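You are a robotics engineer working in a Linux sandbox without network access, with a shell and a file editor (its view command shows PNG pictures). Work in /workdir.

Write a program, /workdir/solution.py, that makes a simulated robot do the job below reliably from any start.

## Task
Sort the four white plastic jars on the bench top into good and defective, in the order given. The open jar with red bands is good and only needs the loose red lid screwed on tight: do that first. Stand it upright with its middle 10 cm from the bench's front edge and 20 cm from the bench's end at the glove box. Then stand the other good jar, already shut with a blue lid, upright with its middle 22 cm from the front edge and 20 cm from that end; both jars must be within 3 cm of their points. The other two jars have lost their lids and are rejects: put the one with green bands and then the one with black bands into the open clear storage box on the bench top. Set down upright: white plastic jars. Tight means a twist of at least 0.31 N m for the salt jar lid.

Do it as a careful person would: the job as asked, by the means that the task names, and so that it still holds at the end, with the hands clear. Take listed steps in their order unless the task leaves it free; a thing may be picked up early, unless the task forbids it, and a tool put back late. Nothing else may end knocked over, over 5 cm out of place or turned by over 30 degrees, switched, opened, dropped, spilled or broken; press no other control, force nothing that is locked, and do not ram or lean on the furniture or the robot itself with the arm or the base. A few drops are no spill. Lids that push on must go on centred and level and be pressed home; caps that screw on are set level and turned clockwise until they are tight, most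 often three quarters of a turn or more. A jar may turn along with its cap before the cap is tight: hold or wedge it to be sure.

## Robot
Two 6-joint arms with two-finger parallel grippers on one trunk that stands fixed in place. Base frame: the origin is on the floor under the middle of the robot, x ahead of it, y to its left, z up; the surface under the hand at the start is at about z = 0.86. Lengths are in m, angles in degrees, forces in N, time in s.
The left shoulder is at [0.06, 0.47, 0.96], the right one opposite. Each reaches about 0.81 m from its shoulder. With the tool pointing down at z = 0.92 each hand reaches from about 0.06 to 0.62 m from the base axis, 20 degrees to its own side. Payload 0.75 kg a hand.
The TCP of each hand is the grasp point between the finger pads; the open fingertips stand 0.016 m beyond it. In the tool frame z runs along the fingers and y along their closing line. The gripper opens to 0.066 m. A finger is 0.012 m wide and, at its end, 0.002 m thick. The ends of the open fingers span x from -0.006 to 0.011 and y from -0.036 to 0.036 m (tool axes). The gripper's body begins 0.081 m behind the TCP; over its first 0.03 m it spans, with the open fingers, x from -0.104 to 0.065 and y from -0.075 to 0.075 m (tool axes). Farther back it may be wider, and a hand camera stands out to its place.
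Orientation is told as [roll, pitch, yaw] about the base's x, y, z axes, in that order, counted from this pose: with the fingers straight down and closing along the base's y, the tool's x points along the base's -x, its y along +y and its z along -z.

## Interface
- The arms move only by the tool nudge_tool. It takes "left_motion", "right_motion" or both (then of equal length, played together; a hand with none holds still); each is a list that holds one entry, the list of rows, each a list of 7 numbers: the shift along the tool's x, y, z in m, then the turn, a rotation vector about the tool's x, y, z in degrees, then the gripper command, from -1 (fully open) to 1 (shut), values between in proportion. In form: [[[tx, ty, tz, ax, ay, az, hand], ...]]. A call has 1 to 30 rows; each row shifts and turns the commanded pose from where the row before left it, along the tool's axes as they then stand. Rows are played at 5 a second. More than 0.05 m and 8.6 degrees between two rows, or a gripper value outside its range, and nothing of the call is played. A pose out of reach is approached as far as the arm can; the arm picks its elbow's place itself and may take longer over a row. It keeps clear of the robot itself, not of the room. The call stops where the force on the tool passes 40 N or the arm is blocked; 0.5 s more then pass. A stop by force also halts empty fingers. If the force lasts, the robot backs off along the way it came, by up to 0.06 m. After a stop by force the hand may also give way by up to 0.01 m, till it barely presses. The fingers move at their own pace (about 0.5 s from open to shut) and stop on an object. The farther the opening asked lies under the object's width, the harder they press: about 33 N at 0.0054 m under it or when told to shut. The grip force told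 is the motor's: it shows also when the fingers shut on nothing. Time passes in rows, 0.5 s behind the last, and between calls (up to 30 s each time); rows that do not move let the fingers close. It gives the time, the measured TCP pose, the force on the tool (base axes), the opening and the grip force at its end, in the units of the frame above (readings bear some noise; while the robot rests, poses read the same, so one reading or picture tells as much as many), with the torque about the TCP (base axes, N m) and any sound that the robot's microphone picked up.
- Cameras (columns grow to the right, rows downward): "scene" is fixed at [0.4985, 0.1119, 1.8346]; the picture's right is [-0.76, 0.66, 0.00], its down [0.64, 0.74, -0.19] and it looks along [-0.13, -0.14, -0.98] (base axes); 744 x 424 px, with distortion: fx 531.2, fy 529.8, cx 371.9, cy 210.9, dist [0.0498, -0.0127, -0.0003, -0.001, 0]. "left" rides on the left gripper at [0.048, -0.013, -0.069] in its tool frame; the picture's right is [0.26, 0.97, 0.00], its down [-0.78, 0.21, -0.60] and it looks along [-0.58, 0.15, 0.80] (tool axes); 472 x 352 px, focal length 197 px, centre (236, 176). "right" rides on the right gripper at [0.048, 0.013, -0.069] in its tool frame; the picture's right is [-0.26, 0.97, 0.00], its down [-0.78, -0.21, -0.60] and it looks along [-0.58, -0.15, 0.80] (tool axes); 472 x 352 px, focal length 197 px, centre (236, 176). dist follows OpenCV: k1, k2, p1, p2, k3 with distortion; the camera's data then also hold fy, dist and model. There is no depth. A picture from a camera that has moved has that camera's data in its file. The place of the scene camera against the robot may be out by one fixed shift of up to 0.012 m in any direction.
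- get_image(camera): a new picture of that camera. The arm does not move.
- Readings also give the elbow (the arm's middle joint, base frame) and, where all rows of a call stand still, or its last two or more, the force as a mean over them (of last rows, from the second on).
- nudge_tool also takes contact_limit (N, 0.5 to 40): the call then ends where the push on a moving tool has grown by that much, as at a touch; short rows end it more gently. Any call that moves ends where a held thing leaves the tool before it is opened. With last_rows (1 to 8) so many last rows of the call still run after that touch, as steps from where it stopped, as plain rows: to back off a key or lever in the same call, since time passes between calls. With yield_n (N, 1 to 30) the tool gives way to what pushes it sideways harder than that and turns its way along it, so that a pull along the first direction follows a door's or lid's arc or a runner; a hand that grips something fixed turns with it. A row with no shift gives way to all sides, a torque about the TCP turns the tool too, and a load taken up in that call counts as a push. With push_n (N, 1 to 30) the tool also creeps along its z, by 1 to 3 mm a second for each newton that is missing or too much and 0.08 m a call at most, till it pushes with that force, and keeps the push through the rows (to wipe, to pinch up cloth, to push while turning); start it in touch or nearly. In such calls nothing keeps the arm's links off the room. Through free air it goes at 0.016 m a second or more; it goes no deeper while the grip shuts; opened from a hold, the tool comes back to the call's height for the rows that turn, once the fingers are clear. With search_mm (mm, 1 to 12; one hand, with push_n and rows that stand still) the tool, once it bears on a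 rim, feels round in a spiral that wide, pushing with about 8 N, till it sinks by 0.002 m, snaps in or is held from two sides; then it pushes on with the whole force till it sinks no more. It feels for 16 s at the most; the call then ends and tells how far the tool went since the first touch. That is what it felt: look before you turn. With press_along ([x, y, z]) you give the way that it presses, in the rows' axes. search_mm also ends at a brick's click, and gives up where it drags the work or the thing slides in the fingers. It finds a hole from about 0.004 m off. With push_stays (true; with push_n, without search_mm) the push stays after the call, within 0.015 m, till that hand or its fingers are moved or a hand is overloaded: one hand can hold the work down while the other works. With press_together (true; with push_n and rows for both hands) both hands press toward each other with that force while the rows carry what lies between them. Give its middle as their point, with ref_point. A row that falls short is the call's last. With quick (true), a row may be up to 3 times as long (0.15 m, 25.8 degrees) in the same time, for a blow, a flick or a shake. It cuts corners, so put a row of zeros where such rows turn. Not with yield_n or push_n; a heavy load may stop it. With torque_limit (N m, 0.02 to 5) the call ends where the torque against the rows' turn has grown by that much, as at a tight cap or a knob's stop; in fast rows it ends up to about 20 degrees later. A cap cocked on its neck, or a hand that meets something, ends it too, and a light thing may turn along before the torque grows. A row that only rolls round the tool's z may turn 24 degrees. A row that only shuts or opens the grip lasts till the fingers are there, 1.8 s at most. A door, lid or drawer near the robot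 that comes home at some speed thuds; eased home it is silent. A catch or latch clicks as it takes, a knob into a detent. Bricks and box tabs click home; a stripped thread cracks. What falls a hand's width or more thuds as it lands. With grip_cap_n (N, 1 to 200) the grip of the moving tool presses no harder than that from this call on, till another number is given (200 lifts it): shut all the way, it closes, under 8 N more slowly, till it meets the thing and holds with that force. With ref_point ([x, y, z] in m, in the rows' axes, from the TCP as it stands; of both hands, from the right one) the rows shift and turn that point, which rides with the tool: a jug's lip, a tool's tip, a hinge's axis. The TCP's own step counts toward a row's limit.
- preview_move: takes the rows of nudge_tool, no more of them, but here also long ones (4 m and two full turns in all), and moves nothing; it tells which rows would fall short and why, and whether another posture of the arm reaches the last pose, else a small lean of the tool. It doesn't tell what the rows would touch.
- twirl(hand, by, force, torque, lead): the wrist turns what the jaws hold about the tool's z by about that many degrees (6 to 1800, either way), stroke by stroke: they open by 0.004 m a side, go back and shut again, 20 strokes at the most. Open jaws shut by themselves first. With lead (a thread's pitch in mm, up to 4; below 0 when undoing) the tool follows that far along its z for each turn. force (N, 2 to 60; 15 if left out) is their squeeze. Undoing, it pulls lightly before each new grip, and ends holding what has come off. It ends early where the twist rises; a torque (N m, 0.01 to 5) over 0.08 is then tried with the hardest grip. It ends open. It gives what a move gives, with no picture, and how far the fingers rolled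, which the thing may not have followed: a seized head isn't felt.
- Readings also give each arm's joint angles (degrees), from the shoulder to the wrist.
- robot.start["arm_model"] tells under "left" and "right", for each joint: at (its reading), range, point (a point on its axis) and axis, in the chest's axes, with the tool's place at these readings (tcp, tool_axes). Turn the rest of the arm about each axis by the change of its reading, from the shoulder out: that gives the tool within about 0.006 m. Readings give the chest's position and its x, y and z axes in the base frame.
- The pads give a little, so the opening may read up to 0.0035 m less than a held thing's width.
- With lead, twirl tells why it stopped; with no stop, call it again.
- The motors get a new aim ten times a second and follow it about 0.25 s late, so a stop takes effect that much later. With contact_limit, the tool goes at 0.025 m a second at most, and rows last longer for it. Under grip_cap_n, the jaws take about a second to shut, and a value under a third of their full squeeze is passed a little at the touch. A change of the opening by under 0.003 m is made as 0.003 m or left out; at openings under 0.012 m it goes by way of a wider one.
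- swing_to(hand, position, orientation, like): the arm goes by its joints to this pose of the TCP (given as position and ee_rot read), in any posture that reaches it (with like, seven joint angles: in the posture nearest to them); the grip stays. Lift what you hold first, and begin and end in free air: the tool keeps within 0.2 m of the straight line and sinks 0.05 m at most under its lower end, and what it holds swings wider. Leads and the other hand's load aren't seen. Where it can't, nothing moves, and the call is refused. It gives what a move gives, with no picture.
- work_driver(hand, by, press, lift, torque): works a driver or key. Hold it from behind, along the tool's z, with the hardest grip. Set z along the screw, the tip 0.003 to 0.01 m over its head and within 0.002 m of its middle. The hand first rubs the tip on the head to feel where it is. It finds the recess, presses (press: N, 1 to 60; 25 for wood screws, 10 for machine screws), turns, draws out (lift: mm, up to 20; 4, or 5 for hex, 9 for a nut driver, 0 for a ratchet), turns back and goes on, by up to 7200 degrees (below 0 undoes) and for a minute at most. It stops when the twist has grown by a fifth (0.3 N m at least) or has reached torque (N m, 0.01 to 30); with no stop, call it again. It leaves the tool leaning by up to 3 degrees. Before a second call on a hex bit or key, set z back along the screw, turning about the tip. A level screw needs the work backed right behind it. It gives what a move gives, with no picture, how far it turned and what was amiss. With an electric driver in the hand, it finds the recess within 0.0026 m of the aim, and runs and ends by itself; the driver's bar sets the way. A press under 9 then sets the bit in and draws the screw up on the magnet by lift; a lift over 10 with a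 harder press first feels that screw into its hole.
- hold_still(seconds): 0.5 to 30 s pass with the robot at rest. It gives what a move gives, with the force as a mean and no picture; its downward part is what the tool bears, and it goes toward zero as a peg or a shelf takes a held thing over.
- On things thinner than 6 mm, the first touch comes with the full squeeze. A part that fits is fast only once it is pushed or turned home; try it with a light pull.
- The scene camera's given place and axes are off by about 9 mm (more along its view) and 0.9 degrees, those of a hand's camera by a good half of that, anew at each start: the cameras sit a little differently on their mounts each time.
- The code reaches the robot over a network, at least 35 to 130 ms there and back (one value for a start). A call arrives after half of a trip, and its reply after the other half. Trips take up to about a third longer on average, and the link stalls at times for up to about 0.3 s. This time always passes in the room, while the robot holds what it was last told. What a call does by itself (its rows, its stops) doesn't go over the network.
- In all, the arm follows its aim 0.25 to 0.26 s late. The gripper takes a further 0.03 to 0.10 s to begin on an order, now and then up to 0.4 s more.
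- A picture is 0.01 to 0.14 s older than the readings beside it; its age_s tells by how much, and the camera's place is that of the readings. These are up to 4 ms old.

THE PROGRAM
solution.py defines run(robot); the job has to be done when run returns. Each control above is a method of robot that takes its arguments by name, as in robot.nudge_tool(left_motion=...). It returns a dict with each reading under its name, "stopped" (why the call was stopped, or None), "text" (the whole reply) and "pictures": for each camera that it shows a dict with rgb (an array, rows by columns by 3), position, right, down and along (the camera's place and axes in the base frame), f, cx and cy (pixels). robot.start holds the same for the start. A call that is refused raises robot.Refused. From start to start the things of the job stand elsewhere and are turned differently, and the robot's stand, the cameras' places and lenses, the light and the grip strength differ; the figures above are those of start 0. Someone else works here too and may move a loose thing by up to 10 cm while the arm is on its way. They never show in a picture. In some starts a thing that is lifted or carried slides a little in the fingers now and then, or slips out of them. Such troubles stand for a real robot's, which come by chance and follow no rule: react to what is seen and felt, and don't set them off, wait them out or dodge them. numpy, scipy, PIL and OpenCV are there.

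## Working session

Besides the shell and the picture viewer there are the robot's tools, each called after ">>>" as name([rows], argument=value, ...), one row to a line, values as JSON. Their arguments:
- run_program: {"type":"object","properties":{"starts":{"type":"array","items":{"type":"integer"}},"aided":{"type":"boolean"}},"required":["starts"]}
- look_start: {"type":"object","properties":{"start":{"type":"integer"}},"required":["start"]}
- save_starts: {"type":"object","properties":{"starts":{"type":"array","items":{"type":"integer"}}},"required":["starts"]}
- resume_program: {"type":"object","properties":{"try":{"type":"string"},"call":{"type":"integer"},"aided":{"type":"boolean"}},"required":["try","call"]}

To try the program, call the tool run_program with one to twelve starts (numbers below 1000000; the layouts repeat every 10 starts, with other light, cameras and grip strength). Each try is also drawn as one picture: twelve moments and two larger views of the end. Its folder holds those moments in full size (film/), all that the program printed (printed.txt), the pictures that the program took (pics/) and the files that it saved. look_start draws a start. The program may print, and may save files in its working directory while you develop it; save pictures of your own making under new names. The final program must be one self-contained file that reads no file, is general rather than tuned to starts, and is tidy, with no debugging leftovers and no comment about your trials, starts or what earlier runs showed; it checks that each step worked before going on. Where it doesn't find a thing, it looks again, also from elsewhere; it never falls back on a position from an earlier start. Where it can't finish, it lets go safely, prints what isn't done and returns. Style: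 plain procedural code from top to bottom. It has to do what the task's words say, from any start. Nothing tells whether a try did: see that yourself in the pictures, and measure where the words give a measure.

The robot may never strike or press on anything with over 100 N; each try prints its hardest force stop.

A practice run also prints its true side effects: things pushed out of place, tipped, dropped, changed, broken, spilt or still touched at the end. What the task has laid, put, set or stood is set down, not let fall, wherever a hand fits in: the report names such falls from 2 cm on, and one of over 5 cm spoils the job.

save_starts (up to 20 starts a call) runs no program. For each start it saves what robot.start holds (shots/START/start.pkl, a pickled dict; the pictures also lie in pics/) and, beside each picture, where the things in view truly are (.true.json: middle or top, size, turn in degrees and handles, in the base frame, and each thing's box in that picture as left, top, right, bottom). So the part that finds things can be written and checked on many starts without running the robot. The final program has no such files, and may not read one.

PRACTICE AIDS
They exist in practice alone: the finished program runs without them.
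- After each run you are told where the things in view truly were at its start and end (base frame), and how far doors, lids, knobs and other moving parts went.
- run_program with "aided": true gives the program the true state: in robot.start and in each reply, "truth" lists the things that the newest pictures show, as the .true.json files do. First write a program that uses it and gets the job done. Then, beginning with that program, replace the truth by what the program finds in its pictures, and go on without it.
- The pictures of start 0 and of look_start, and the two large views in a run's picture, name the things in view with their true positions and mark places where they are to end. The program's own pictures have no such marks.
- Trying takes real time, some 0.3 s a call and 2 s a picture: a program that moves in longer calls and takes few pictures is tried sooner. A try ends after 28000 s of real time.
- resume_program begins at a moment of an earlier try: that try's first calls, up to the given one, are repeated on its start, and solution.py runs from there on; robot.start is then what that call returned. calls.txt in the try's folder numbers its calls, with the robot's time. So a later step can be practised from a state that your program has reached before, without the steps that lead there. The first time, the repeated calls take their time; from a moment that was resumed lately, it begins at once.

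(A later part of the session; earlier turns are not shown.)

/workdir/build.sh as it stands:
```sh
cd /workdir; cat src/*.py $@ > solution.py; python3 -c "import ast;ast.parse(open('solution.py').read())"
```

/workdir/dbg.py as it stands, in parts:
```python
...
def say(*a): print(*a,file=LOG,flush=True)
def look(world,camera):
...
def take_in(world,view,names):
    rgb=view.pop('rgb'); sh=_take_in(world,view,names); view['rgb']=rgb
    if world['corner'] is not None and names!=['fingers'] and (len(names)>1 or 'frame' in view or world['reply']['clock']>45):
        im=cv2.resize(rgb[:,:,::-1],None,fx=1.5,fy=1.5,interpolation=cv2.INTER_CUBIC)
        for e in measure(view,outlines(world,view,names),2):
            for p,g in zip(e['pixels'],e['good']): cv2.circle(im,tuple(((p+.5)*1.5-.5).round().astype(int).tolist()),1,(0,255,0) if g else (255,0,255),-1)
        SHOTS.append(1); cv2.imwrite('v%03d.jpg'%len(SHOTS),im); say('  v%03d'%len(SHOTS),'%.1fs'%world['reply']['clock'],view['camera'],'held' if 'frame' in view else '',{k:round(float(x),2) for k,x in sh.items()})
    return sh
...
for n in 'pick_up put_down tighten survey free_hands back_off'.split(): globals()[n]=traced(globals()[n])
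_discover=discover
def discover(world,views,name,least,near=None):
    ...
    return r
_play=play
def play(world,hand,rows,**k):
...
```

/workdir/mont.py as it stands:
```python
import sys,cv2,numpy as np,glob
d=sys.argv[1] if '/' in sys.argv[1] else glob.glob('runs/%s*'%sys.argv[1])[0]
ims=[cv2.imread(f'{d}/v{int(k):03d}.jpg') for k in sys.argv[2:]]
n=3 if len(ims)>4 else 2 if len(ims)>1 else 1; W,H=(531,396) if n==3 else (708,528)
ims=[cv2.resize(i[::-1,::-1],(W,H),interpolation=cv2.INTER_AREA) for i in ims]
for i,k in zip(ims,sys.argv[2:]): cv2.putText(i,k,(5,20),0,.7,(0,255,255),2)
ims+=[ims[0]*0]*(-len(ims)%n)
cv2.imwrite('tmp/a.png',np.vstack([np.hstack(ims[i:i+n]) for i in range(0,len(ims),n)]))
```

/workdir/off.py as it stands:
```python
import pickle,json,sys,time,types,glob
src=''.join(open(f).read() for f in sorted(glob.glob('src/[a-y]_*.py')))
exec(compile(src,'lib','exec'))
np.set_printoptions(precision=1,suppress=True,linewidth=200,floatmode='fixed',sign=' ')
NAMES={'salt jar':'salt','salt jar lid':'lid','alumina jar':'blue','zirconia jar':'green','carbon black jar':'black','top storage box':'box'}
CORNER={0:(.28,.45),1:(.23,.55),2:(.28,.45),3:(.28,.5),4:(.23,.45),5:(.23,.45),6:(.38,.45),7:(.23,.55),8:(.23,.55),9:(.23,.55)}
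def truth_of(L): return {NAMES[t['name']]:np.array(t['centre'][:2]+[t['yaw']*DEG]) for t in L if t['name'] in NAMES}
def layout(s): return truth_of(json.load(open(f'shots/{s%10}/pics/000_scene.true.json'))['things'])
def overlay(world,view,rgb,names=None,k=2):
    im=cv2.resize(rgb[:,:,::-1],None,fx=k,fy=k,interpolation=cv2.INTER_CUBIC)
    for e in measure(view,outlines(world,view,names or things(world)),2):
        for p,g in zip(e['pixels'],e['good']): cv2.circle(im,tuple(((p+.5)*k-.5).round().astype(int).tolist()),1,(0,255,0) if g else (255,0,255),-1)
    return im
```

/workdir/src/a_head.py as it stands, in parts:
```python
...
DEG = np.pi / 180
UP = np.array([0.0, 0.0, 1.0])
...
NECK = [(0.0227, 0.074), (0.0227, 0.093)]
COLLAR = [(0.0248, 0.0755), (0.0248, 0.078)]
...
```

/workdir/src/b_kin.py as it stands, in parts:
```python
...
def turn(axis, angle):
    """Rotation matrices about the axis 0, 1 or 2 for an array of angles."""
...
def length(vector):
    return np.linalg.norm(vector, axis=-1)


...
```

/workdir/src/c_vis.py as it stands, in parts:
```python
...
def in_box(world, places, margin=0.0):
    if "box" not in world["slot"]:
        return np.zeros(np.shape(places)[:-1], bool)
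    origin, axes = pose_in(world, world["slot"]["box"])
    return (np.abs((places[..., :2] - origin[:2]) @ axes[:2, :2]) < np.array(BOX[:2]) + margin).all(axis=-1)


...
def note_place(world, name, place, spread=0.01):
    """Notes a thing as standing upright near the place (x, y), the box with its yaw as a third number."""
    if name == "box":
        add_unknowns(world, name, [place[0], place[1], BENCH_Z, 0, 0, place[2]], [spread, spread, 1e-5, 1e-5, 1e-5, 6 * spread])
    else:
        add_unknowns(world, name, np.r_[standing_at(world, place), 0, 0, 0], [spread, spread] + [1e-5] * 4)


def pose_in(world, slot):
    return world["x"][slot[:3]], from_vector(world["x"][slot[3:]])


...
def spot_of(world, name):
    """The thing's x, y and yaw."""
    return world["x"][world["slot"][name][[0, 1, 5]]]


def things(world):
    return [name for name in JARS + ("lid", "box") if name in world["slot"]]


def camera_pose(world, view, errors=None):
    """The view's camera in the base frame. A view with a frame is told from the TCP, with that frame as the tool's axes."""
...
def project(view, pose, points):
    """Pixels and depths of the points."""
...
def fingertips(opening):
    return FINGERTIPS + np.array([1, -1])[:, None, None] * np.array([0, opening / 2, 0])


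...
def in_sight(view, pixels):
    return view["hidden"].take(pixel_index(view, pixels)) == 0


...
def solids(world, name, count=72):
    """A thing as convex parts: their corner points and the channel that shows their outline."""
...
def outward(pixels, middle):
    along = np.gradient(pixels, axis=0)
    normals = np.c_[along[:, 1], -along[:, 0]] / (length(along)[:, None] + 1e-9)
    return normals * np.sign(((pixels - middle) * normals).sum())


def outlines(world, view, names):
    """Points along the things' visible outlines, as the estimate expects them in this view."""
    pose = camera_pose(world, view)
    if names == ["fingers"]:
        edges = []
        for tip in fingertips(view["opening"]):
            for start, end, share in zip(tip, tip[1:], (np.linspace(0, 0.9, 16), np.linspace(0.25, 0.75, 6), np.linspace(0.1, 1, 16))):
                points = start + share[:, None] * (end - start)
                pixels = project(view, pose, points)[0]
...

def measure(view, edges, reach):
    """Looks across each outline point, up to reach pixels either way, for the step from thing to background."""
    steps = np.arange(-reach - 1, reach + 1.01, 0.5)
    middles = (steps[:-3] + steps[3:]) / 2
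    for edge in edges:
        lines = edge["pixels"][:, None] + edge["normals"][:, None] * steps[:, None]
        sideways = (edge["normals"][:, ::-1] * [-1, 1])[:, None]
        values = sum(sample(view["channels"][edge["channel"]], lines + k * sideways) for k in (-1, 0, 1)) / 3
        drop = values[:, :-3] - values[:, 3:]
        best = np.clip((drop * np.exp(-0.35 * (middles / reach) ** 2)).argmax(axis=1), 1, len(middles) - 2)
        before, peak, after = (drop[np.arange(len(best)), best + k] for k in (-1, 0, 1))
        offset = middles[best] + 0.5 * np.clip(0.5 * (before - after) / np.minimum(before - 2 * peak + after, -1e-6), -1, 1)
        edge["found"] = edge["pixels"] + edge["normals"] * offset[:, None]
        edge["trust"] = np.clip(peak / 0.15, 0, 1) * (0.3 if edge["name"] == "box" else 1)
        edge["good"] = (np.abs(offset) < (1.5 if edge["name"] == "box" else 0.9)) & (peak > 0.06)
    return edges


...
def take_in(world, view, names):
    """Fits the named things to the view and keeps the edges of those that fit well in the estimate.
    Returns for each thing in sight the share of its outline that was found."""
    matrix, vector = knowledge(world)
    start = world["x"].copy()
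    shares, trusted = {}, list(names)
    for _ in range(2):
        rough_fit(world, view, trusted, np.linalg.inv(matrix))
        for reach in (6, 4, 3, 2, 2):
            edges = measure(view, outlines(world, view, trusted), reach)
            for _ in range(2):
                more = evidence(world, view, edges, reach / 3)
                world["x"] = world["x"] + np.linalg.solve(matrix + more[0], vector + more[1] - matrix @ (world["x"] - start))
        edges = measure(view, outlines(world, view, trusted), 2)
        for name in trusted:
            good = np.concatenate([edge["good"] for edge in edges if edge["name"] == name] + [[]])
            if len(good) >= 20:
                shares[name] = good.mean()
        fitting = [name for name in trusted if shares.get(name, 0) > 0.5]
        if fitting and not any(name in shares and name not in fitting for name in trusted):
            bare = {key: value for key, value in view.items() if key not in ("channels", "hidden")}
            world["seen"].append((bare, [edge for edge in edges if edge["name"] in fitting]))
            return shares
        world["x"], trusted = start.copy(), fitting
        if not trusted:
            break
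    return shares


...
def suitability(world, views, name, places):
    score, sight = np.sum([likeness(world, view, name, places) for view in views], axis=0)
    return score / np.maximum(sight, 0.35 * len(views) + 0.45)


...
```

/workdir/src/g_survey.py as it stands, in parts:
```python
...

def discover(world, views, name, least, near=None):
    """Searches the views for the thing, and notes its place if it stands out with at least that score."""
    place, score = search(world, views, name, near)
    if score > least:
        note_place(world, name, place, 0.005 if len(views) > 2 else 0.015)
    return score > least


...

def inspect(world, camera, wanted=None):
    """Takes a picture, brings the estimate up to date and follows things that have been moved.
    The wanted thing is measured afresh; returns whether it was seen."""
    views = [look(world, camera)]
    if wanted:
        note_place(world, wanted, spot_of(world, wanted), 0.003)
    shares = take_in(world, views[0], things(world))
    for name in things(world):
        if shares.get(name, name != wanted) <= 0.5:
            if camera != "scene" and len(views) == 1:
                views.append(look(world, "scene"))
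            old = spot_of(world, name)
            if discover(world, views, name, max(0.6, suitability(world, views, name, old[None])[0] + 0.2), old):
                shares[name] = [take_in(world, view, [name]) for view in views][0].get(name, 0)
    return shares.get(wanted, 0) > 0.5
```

```bash
cd /workdir && ls runs && ls runs/011*/ | head -30 && ls runs/011*/pics | wc -l && grep -n -E "^> |^!!|  v[0-9]|discover|held " runs/011*/dbg.txt | sed -n 1,150p | cut -c1-170
```

```text
002_start1
003_start0
004_start0
005_start0
005_start1
005_start10
006_start2
007_start0
007_start7
008_start1
008_start15
008_start16
008_start2
008_start3
008_start4
008_start6
008_start7
008_start8
008_start9
009_start9
010_start9
011_start9
calls.txt
dbg.txt
end.pkl
film
film.png
pics
printed.txt
solution.py
v001.jpg
v002.jpg
v003.jpg
v004.jpg
v005.jpg
v006.jpg
v007.jpg
v008.jpg
v009.jpg
v010.jpg
v011.jpg
v012.jpg
v013.jpg
v014.jpg
v015.jpg
v016.jpg
v017.jpg
v018.jpg
v019.jpg
v020.jpg
v021.jpg
v022.jpg
294
1:> survey 0.0s []
2:> pick_up 35.9s ('lid', 'left', 0, np.int64(1), -80)
3:  v001 45.9s left  {'salt': 0.47, 'blue': 1.0, 'black': 0.76, 'lid': 0.99, 'box': 0.87}
4:   discover salt False least 1.27 [ 343.7  125.1] [ 343.7  125.1]
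6:  v002 50.1s left  {'black': 0.69, 'lid': 1.0, 'box': 0.9}
9:> put_down 54.5s ['mouth']
10:  v003 54.5s scene  {'salt': 0.81, 'blue': 0.84, 'green': 0.73, 'black': 0.57, 'box': 0.88}
11:  v004 54.5s left held {'lid': 0.99}
12:   held lid 0.99 [ -3.0   0.1 -19.7   0.6  -1.5  -0.0] open 49.6
13:  v005 54.5s left  {'black': 0.8}
15:  v006 59.5s scene  {'blue': 0.84, 'green': 0.71, 'black': 0.4, 'box': 0.86}
16:   discover black True least 0.97 [349.5 -29.5] [350.5 -27.0]
17:  v007 59.5s scene  {'black': 0.57}
18:  v008 59.5s left held {'lid': 0.91}
19:   held lid 0.91 [ -3.1   0.2 -19.5   0.5   0.1  -0.0] open 49.6
20:  v009 59.5s left  {'salt': 0.77, 'blue': 0.87, 'green': 0.97, 'black': 0.7, 'box': 0.87}
23:> back_off 66.0s ['left']
24:  v010 69.1s left  {'salt': 0.89, 'blue': 0.96, 'green': 1.0, 'black': 0.82, 'box': 1.0}
25:> tighten 69.1s []
26:  v011 78.2s right  {'salt': 0.7, 'blue': 0.77, 'green': 0.54}
28:  v012 85.0s right  {'salt': 0.74, 'blue': 0.69, 'green': 0.28}
29:   discover green False least 1.04 [519.1 -36.1] [519.1 -36.1]
31:  v013 93.2s right  {'salt': 0.78, 'blue': 0.56, 'green': 0.26}
32:   discover green False least 0.95 [519.1 -36.1] [519.1 -36.1]
34:  v014 101.8s left  {'salt': 0.86, 'blue': 0.61}
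36:  v015 104.3s left  {'salt': 0.71, 'blue': 0.65}
55:> back_off 146.8s ['left']
56:> back_off 153.6s ['right']
57:  v016 156.8s right  {'salt': 0.79, 'blue': 0.76, 'green': 0.49}
58:   discover green False least 1.12 [519.0 -36.2] [519.0 -36.2]
59:> pick_up 156.8s ('salt', 'left', 0, np.int64(1), -40)
60:  v017 166.3s left  {'salt': 1.0, 'blue': 0.86, 'green': 0.98, 'box': 0.96}
62:  v018 167.9s left  {'salt': 1.0, 'blue': 0.88, 'green': 0.96}
65:> put_down 172.2s [array([ 330.0,  348.0,  860.0])]
66:  v019 172.2s scene  {'blue': 0.88, 'green': 0.73, 'black': 0.57, 'box': 0.88}
67:  v020 172.2s left held {'salt': 0.97}
68:   held salt 0.97 [ -4.2   0.0 -92.6  -0.2   0.1  -0.0] open 49.0
69:  v021 172.2s left  {'blue': 0.84, 'green': 0.9}
71:  v022 178.3s scene  {'blue': 0.84, 'green': 0.71, 'black': 0.57, 'box': 0.88}
72:  v023 178.3s left held {'salt': 1.0}
73:   held salt 1.00 [ -4.2   0.0 -92.7  -0.2   0.2  -0.0] open 49.0
74:  v024 178.3s left  {'blue': 0.96}
76:  v025 179.8s left held {'salt': 0.98}
77:   held salt 0.98 [ -4.2   0.0 -92.7  -0.2   0.2  -0.0] open 49.0
78:  v026 179.8s left  {'blue': 0.92}
80:> back_off 181.1s ['left']
81:  v027 184.2s left  {'salt': 1.0, 'blue': 0.96}
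82:> pick_up 184.2s ('blue', 'left', 15, np.int64(1), -10)
83:  v028 188.7s left  {'blue': 0.86, 'green': 0.98}
85:  v029 196.5s left  {'blue': 0.87, 'green': 0.97}
88:> put_down 209.1s [array([ 450.0,  348.0,  860.0])]
89:  v030 209.1s scene  {'salt': 0.91, 'green': 0.7, 'black': 0.57, 'box': 0.89}
90:  v031 209.1s left held {'blue': 0.84}
91:   held blue 0.84 [ -1.2  -0.1 -89.2   0.3  -1.0   0.0] open 49.6
92:  v032 209.1s left  {'green': 0.76}
94:  v033 216.3s scene  {'salt': 0.93, 'green': 0.7, 'black': 0.57, 'box': 0.89}
95:  v034 216.3s left held {'blue': 0.89}
96:   held blue 0.89 [ -1.3  -0.1 -88.9   0.3  -1.0   0.0] open 49.6
97:  v035 216.3s left  {}
99:  v036 217.7s left held {'blue': 0.86}
100:   held blue 0.86 [ -1.3  -0.1 -89.0   0.3  -1.0   0.0] open 49.6
101:  v037 217.7s left  {}
103:> back_off 219.1s ['left']
104:  v038 222.2s left  {'blue': 0.88}
105:> pick_up 222.2s ('green', 'right', 30, np.int64(1), 40)
106:  v039 228.8s right  {'blue': 1.0, 'green': 0.93}
108:  v040 231.4s right  {'green': 0.92}
111:> put_down 236.7s ['box']
112:  v041 236.7s scene  {'salt': 0.94, 'blue': 0.95, 'black': 0.55, 'box': 0.78}
113:  v042 236.7s right held {'green': 0.88}
114:   held green 0.88 [ -0.1   0.5 -94.3   0.4  -0.4   0.0] open 44.0
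115:  v043 236.7s right  {}
117:  v044 244.3s scene  {'salt': 0.94, 'blue': 0.95, 'black': 0.5, 'box': 0.76}
118:   discover black True least 0.76 [349.9 -29.6] [349.5 -27.0]
119:  v045 244.3s scene  {'black': 0.15}
120:  v046 244.3s right held {'green': 0.61}
121:   held green 0.61 [ -0.2   0.5 -94.3   0.4  -0.3   0.0] open 44.0
122:  v047 244.3s right  {'box': 1.0}
124:  v048 248.7s right held {'green': 0.22}
125:   held green 0.22 [ -0.1   0.5 -94.3   0.4  -0.3   0.0] open 44.0
126:  v049 248.7s right  {'salt': 0.87}
128:> back_off 250.1s ['right']
129:  v050 253.3s right  {'salt': 1.0, 'blue': 1.0, 'green': 0.53, 'black': 0.85, 'box': 1.0}
130:> pick_up 253.3s ('black', 'right', 0, np.int64(1), -50)
131:  v051 259.2s right  {'green': 0.21, 'black': 0.85, 'box': 0.91}
132:   discover green False least 0.60 [ 320.5 -194.3] [ 320.5 -194.3]
134:  v052 262.4s right  {'green': 0.09, 'black': 0.88, 'box': 0.71}
135:   discover green False least 0.60 [ 320.6 -194.3] [ 320.6 -194.3]
138:> put_down 268.0s ['box']
139:  v053 268.0s scene  {'salt': 0.94, 'blue': 0.95, 'box': 0.92}
140:  v054 268.0s right held {'black': 0.78}
141:   held black 0.78 [ -3.2  -0.3 -94.5  -0.2   0.8   0.0] open 43.4
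142:  v055 268.0s right  {'box': 0.72}
144:  v056 273.8s scene  {'salt': 0.94, 'blue': 0.95, 'box': 0.74}
145:  v057 273.8s right held {'black': 0.65}
146:   held black 0.65 [ -3.3  -0.3 -94.3  -0.2   0.7   0.0] open 43.4
147:  v058 273.8s right  {'green': 0.04, 'box': 0.9}
148:   discover green False least 0.60 [ 320.6 -194.5] [ 320.6 -194.5]
150:  v059 278.3s right held {'black': 0.13}
151:   held black 0.13 [ -3.3  -0.3 -94.3  -0.2   0.7   0.0] open 43.4
152:  v060 278.3s right  {'green': 0.05}
153:   discover green False least 0.60 [ 320.6 -194.5] [ 320.6 -194.5]
155:> back_off 280.0s ['right']
156:  v061 283.1s right  {'green': 0.11, 'black': 0.49, 'box': 0.91}
157:   discover green False least 0.60 [ 320.6 -194.5] [ 320.6 -194.5]
158:   discover black False least 0.60 [ 411.5 -192.9] [ 411.5 -192.9]
159:!! put_down Lost('black') 283.1s None r [ 411.4 -194.0 1025.7] q6 87 F [ 1.7  0.3 -7.9] T [ 15.0 -26.0   0.0] o 66.0 g 0
160:> free_hands 283.1s []
161:> survey 285.7s []
162:  v062 285.7s scene  {'salt': 0.94, 'blue': 0.95, 'box': 0.88}
163:  v063 288.4s left  {'salt': 0.88, 'green': 0.14, 'box': 0.77}
164:  v064 290.4s left  {'blue': 1.0, 'box': 1.0}
165:  v065 292.3s left  {'blue': 0.91, 'box': 1.0}
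166:  v066 295.9s left  {'salt': 0.95, 'blue': 0.93}
167:  v067 300.5s right  {'green': 0.26, 'box': 0.89}
168:  v068 302.6s right  {'salt': 0.98, 'blue': 1.0, 'box': 1.0}
169:  v069 306.0s right  {'blue': 0.94, 'green': 0.2, 'box': 0.78}
170:  v070 309.6s right  {'salt': 1.0, 'blue': 1.0, 'green': 0.32, 'box': 0.89}
171:  v071 311.4s right  {'black': 0.11}
172:  v072 311.4s right  {}
173:  v073 311.4s right  {'black': 0.12}
174:  v074 311.4s right  {'black': 0.28}
175:  v075 311.4s left  {'black': 0.46}
176:  v076 311.4s left  {}
177:  v077 311.4s left  {}
178:  v078 311.4s left  {}
179:  v079 311.4s scene  {'black': 0.17}
180:> survey 311.4s [True]
181:  v080 311.4s scene  {'salt': 0.94, 'blue': 0.95, 'box': 0.86}
182:  v081 317.4s left  {'salt': 0.81, 'blue': 0.97, 'green': 0.32, 'box': 1.0}
183:  v082 319.0s left  {'blue': 0.97, 'box': 0.83}
184:  v083 320.8s left  {'blue': 0.87, 'green': 0.14, 'box': 0.65}
185:  v084 324.1s left  {'blue': 0.92, 'green': 0.2, 'box': 1.0}
186:  v085 327.8s left  {'salt': 0.95, 'blue': 0.97}
187:  v086 329.6s left  {'salt': 0.94, 'blue': 0.96}
188:  v087 334.8s right  {'salt': 1.0, 'blue': 1.0, 'box': 0.99}
189:  v088 336.2s right  {'salt': 0.98, 'blue': 1.0, 'green': 0.5, 'box': 0.98}
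190:  v089 338.0s right  {'salt': 0.98, 'blue': 0.93}
191:  v090 339.9s right  {'salt': 1.0, 'blue': 1.0, 'green': 0.3, 'box': 0.95}
192:  v091 341.8s right  {}
193:  v092 341.8s right  {}
194:  v093 341.8s right  {}
195:  v094 341.8s right  {}
196:  v095 341.8s left  {}
197:  v096 341.8s left  {}
198:  v097 341.8s left  {'black': 0.28}
199:  v098 341.8s left  {}
200:  v099 341.8s left  {'black': 0.44}
201:  v100 341.8s left  {'black': 0.38}
202:  v101 341.8s scene  {'black': 0.21}
```

```bash
cd /workdir && python3 mont.py 011 48 50 52 59 61 70 && ls runs/011*/pics | sed -n 1,12p && cat runs/011*/calls.txt | sed -n 1,12p
```

```text
000_left.json
000_left.png
000_right.json
000_right.png
000_scene.json
000_scene.png
006_scene.json
006_scene.png
009_left.json
009_left.png
012_left.json
012_left.png
1 1.5 s swing_to
2 2.9 s swing_to
3 4.2 s swing_to
4 5.5 s swing_to
5 5.6 s get_image
6 8.2 s swing_to
7 9.4 s swing_to
8 9.5 s get_image
9 11.2 s swing_to
10 11.3 s get_image
11 13.0 s swing_to
12 14.5 s swing_to
```

View /workdir/tmp/a.png

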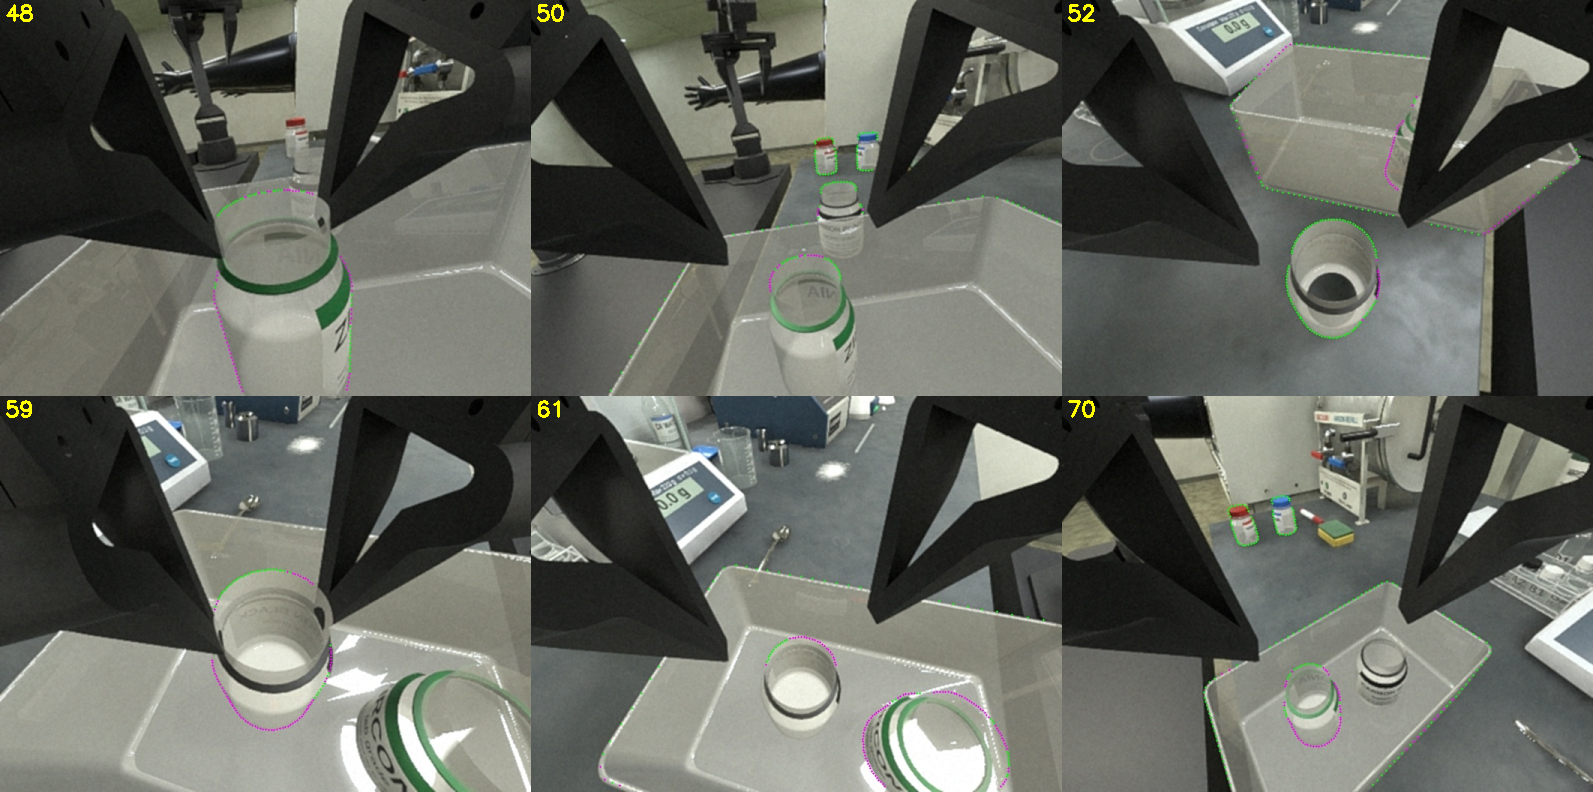

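```bash
cd /workdir && python3 - <<'E'
import re
p='src/c_vis.py'; s=open(p).read()
old=s[s.index('def outlines(world, view, names):'):s.index('def measure(view, edges, reach):')]
new='''def finger_edges(world, view):
    pose, edges = camera_pose(world, view), []
    for tip in fingertips(view["opening"]):
        for start, end, share in zip(tip, tip[1:], (np.linspace(0, 0.9, 16), np.linspace(0.25, 0.75, 6), np.linspace(0.1, 1, 16))):
            points = start + share[:, None] * (end - start)
            pixels = project(view, pose, points)[0]
            edges.append({"name": "fingers", "kind": "outline", "slot": world["slot"]["fingers"], "channel": "dark", "points": points,
                          "pixels": pixels, "normals": outward(pixels, project(view, pose, tip.mean(axis=0))[0])})
    return edges


def collar_edges(view, pose, origin, axes):
    """The upper and the lower edge of the near half of an open jar's dark collar, if it is wide enough to show them."""
    toward = (pose[0] - origin) @ axes
    ways = turn(2, np.arctan2(toward[1], toward[0]) + np.linspace(-70, 70, 20) * DEG)[..., 0]
    points = np.array([NECK[0][0] * ways + COLLAR[1][1] * UP, COLLAR[0][0] * ways + COLLAR[0][1] * UP])
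    pixels = project(view, pose, origin + points @ axes.T)[0]
    if length(pixels[1, 10] - pixels[0, 10]) < 2.4:
        return []
    middle = project(view, pose, origin + 0.09 * axes[:, 2])[0]
    return [{"kind": "collar", "channel": "white", "points": points[k], "pixels": pixels[k], "normals": sign * outward(pixels[k], middle)}
            for k, sign in enumerate((1, -1))]


def outlines(world, view, names):
    """Points along the things' visible edges, as the estimate expects them in this view."""
    if names == ["fingers"]:
        return finger_edges(world, view)
    pose, parts, collars = camera_pose(world, view), [], []
    for name in (names if "frame" in view else things(world)):
        slot = world["slot"]["held" if "frame" in view else name]
        origin, axes = pose_in(world, slot)
        for corners, channel in solids(world, name):
            pixels, depths = project(view, pose, origin + corners @ axes.T)
            if depths.min() < 0.02:
                continue
            loop = cv2.convexHull(pixels.astype(np.float32), returnPoints=False)[:, 0]
            loop = np.r_[loop, loop[0]]
            way = np.r_[0, np.cumsum(length(np.diff(pixels[loop], axis=0)))]
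            stops = np.linspace(0, way[-1], int(np.clip(way[-1] / 2.5, 12, 140)), endpoint=False)
            points = np.stack([np.interp(stops, way, corners[loop, k]) for k in range(3)], axis=1)
            pixels = project(view, pose, origin + points @ axes.T)[0]
            parts.append({"name": name, "kind": "outline", "slot": slot, "channel": channel, "points": points, "pixels": pixels,
                          "normals": outward(pixels, pixels.mean(axis=0)), "depth": depths.mean()})
            if channel is None:
                collars += [dict(parts[-1], **edge) for edge in collar_edges(view, pose, origin, axes)]
    edges = []
    for part in parts + collars:
        if part["name"] not in names or part["channel"] is None:
            continue
        keep = in_sight(view, part["pixels"])
        on_top = part["kind"] == "collar" or part["channel"] in ("red", "blue")
        if on_top and part["name"] in world["lids"]:
            keep &= part["points"][:, 2] > world["lids"][part["name"]] + 0.0003
        for other in parts:
            if other["name"] == part["name"]:
                hides = other is not part and not on_top
            elif other["name"] == "box" and part["kind"] == "collar":
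                hides = False
            else:
                hides = other["depth"] < part["depth"] or not (on_top or other["name"] in ("box", "lid"))
            if hides:
                keep &= ((part["pixels"][:, None] - other["pixels"]) * other["normals"]).sum(axis=2).max(axis=1) > 1.5
        if keep.any():
            edges.append(dict(part, **{key: part[key][keep] for key in ("points", "pixels", "normals")}))
    return edges


'''
s=s.replace(old,new)
old=s[s.index('        for name in trusted:\n            good ='):s.index('        fitting = [name')]
new='''        for name in trusted:
            goods = [np.concatenate([edge["good"] for edge in edges if edge["name"] == name and edge["kind"] == kind] + [[]])
                     for kind in ("outline", "collar")]
            found = [good.mean() ** power for good, power in zip(goods, (1, 2)) if len(good) >= 20]
            if found:
                shares[name] = max(found)
'''
s=s.replace(old,new)
s=s.replace("Returns for each thing in sight the share of its outline that was found.","Returns for each thing in sight the share of its outline, or of its collar, that was found.")
open(p,'w').write(s)
E
cat t6.py; cat runs/011*/pics/009_left.json | head -40
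```

```text
exec(open('off.py').read())
L=sorted(glob.glob('runs/00[78]_start*/log.pkl'),key=lambda f:int(f.split('start')[1].split('/')[0]))
if len(sys.argv)>1: L=[f for f in L if f.split('start')[1].split('/')[0] in sys.argv[1:]]
def park(*a): pass
def travel(*a): pass
for f in L:
    s=int(f.split('start')[1].split('/')[0]); st,log=pickle.load(open(f,'rb')); w=new_world(types.SimpleNamespace(start=st)); T=layout(s); t0=time.time()
    todo=list(log)
    def viewpoints(w,h,*a): return [0 for c,r,p in log if c==h]
    def look(w,cam):
        c,r,p=todo.pop(0); assert c==cam; note_readings(w,r); return make_view(w,c,p)
    survey(w,JARS+('lid','box')); note_readings(w,log[-1][1])
    for h in HANDS: start_afresh(w,h)
    e=np.array([(place_of(w,n)[:2]-T[n][:2])*1e3 for n in things(w)]); m=e[:5].mean(0)
    print(s,'goal',(to_base(w,[.1,-.2])-CORNER[s%10]-np.array([.1,-.2]))*1e3-m,'err',m,(e-m).ravel(),'yaw %.1f'%(wrap(2*(spot_of(w,'box')[2]-T['box'][2]))/2/DEG),'%.1fs'%(time.time()-t0))
    w.pop('robot'); pickle.dump(w,open(f'tmp/w{s}.pkl','wb'))
{"position": [0.2085, 0.1443, 1.2241], "right": [-0.1283, 0.9917, -0.0154], "down": [0.7898, 0.1115, 0.6032], "along": [0.5998, 0.0652, -0.7975], "f": 196.9, "cx": 236.0, "cy": 176.0, "age_s": 0.037}
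```

```bash
cd /workdir && python3 - <<'E'
p='src/g_survey.py'; s=open(p).read()
old=s[s.index('def inspect(world'):]
new='''def inspect(world, camera, wanted=None):
    """Takes a picture, brings the estimate up to date and follows things that have been moved.
    The wanted thing is measured afresh; returns whether it was seen."""
    views = [look(world, camera)]
    if wanted:
        note_place(world, wanted, spot_of(world, wanted), 0.003)
    shares = take_in(world, views[0], things(world))
    for name in things(world):
        old = spot_of(world, name)
        if shares.get(name, name != wanted) > 0.5 or (name != "box" and in_box(world, old)):
            continue
        if camera != "scene" and len(views) == 1:
            views.append(look(world, "scene"))
        place, score = search(world, views, name, old)
        moved = length(place[:2] - old[:2]) > 0.007 or (name == "box" and abs(np.sin(place[2] - old[2])) > 0.06)
        if moved and score > max(0.6, suitability(world, views, name, old[None])[0] + 0.2):
            note_place(world, name, place, 0.015)
            shares[name] = [take_in(world, view, [name]) for view in views][0].get(name, 0)
    return shares.get(wanted, 0) > 0.5


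'''
s=s.replace(old,new)
s=s.replace('def discover(world, views, name, least, near=None):','def discover(world, views, name, least):').replace('search(world, views, name, near)\n    if score > least','search(world, views, name)\n    if score > least')
open(p,'w').write(s)
p='dbg.py'; s=open(p).read()
old=s[s.index('_discover=discover'):s.index('_play=play')]
new='''_search=search
def search(world,views,name,near=None):
    r=_search(world,views,name,near)
    if near is not None: say('   search',name,'old %.2f new %.2f'%(suitability(world,views,name,near[None])[0],r[1]),near[:2]*1e3,r[0][:2]*1e3,'MOVED?' if length(near[:2]-r[0][:2])>.007 and r[1]>.6 else '')
    return r
'''
s=s.replace(old,new); open(p,'w').write(s)
E
bash build.sh dbg.py && python3 t6.py 0 2 6 | cut -c1-200
```

```text
0 goal [ 4.8 -0.6] err [ 5.3 -6.3] [ 0.6  0.9  0.8 -0.5 -0.7 -1.0 -0.6 -0.1 -0.0  0.7 -2.2  0.0] yaw -0.8 8.3s
2 goal [ 5.2 -0.7] err [-4.9 -9.1] [ 0.9  0.9  0.9 -1.0 -0.6 -1.1 -1.0  0.1 -0.2  1.0 -3.4 -0.4] yaw -0.6 7.3s
6 goal [ 0.5 -0.7] err [-4.5  0.7] [-0.2  0.6 -0.0  0.3  0.0 -0.6  0.4 -0.1 -0.2 -0.1  1.2 -3.2] yaw 0.8 9.4s
```

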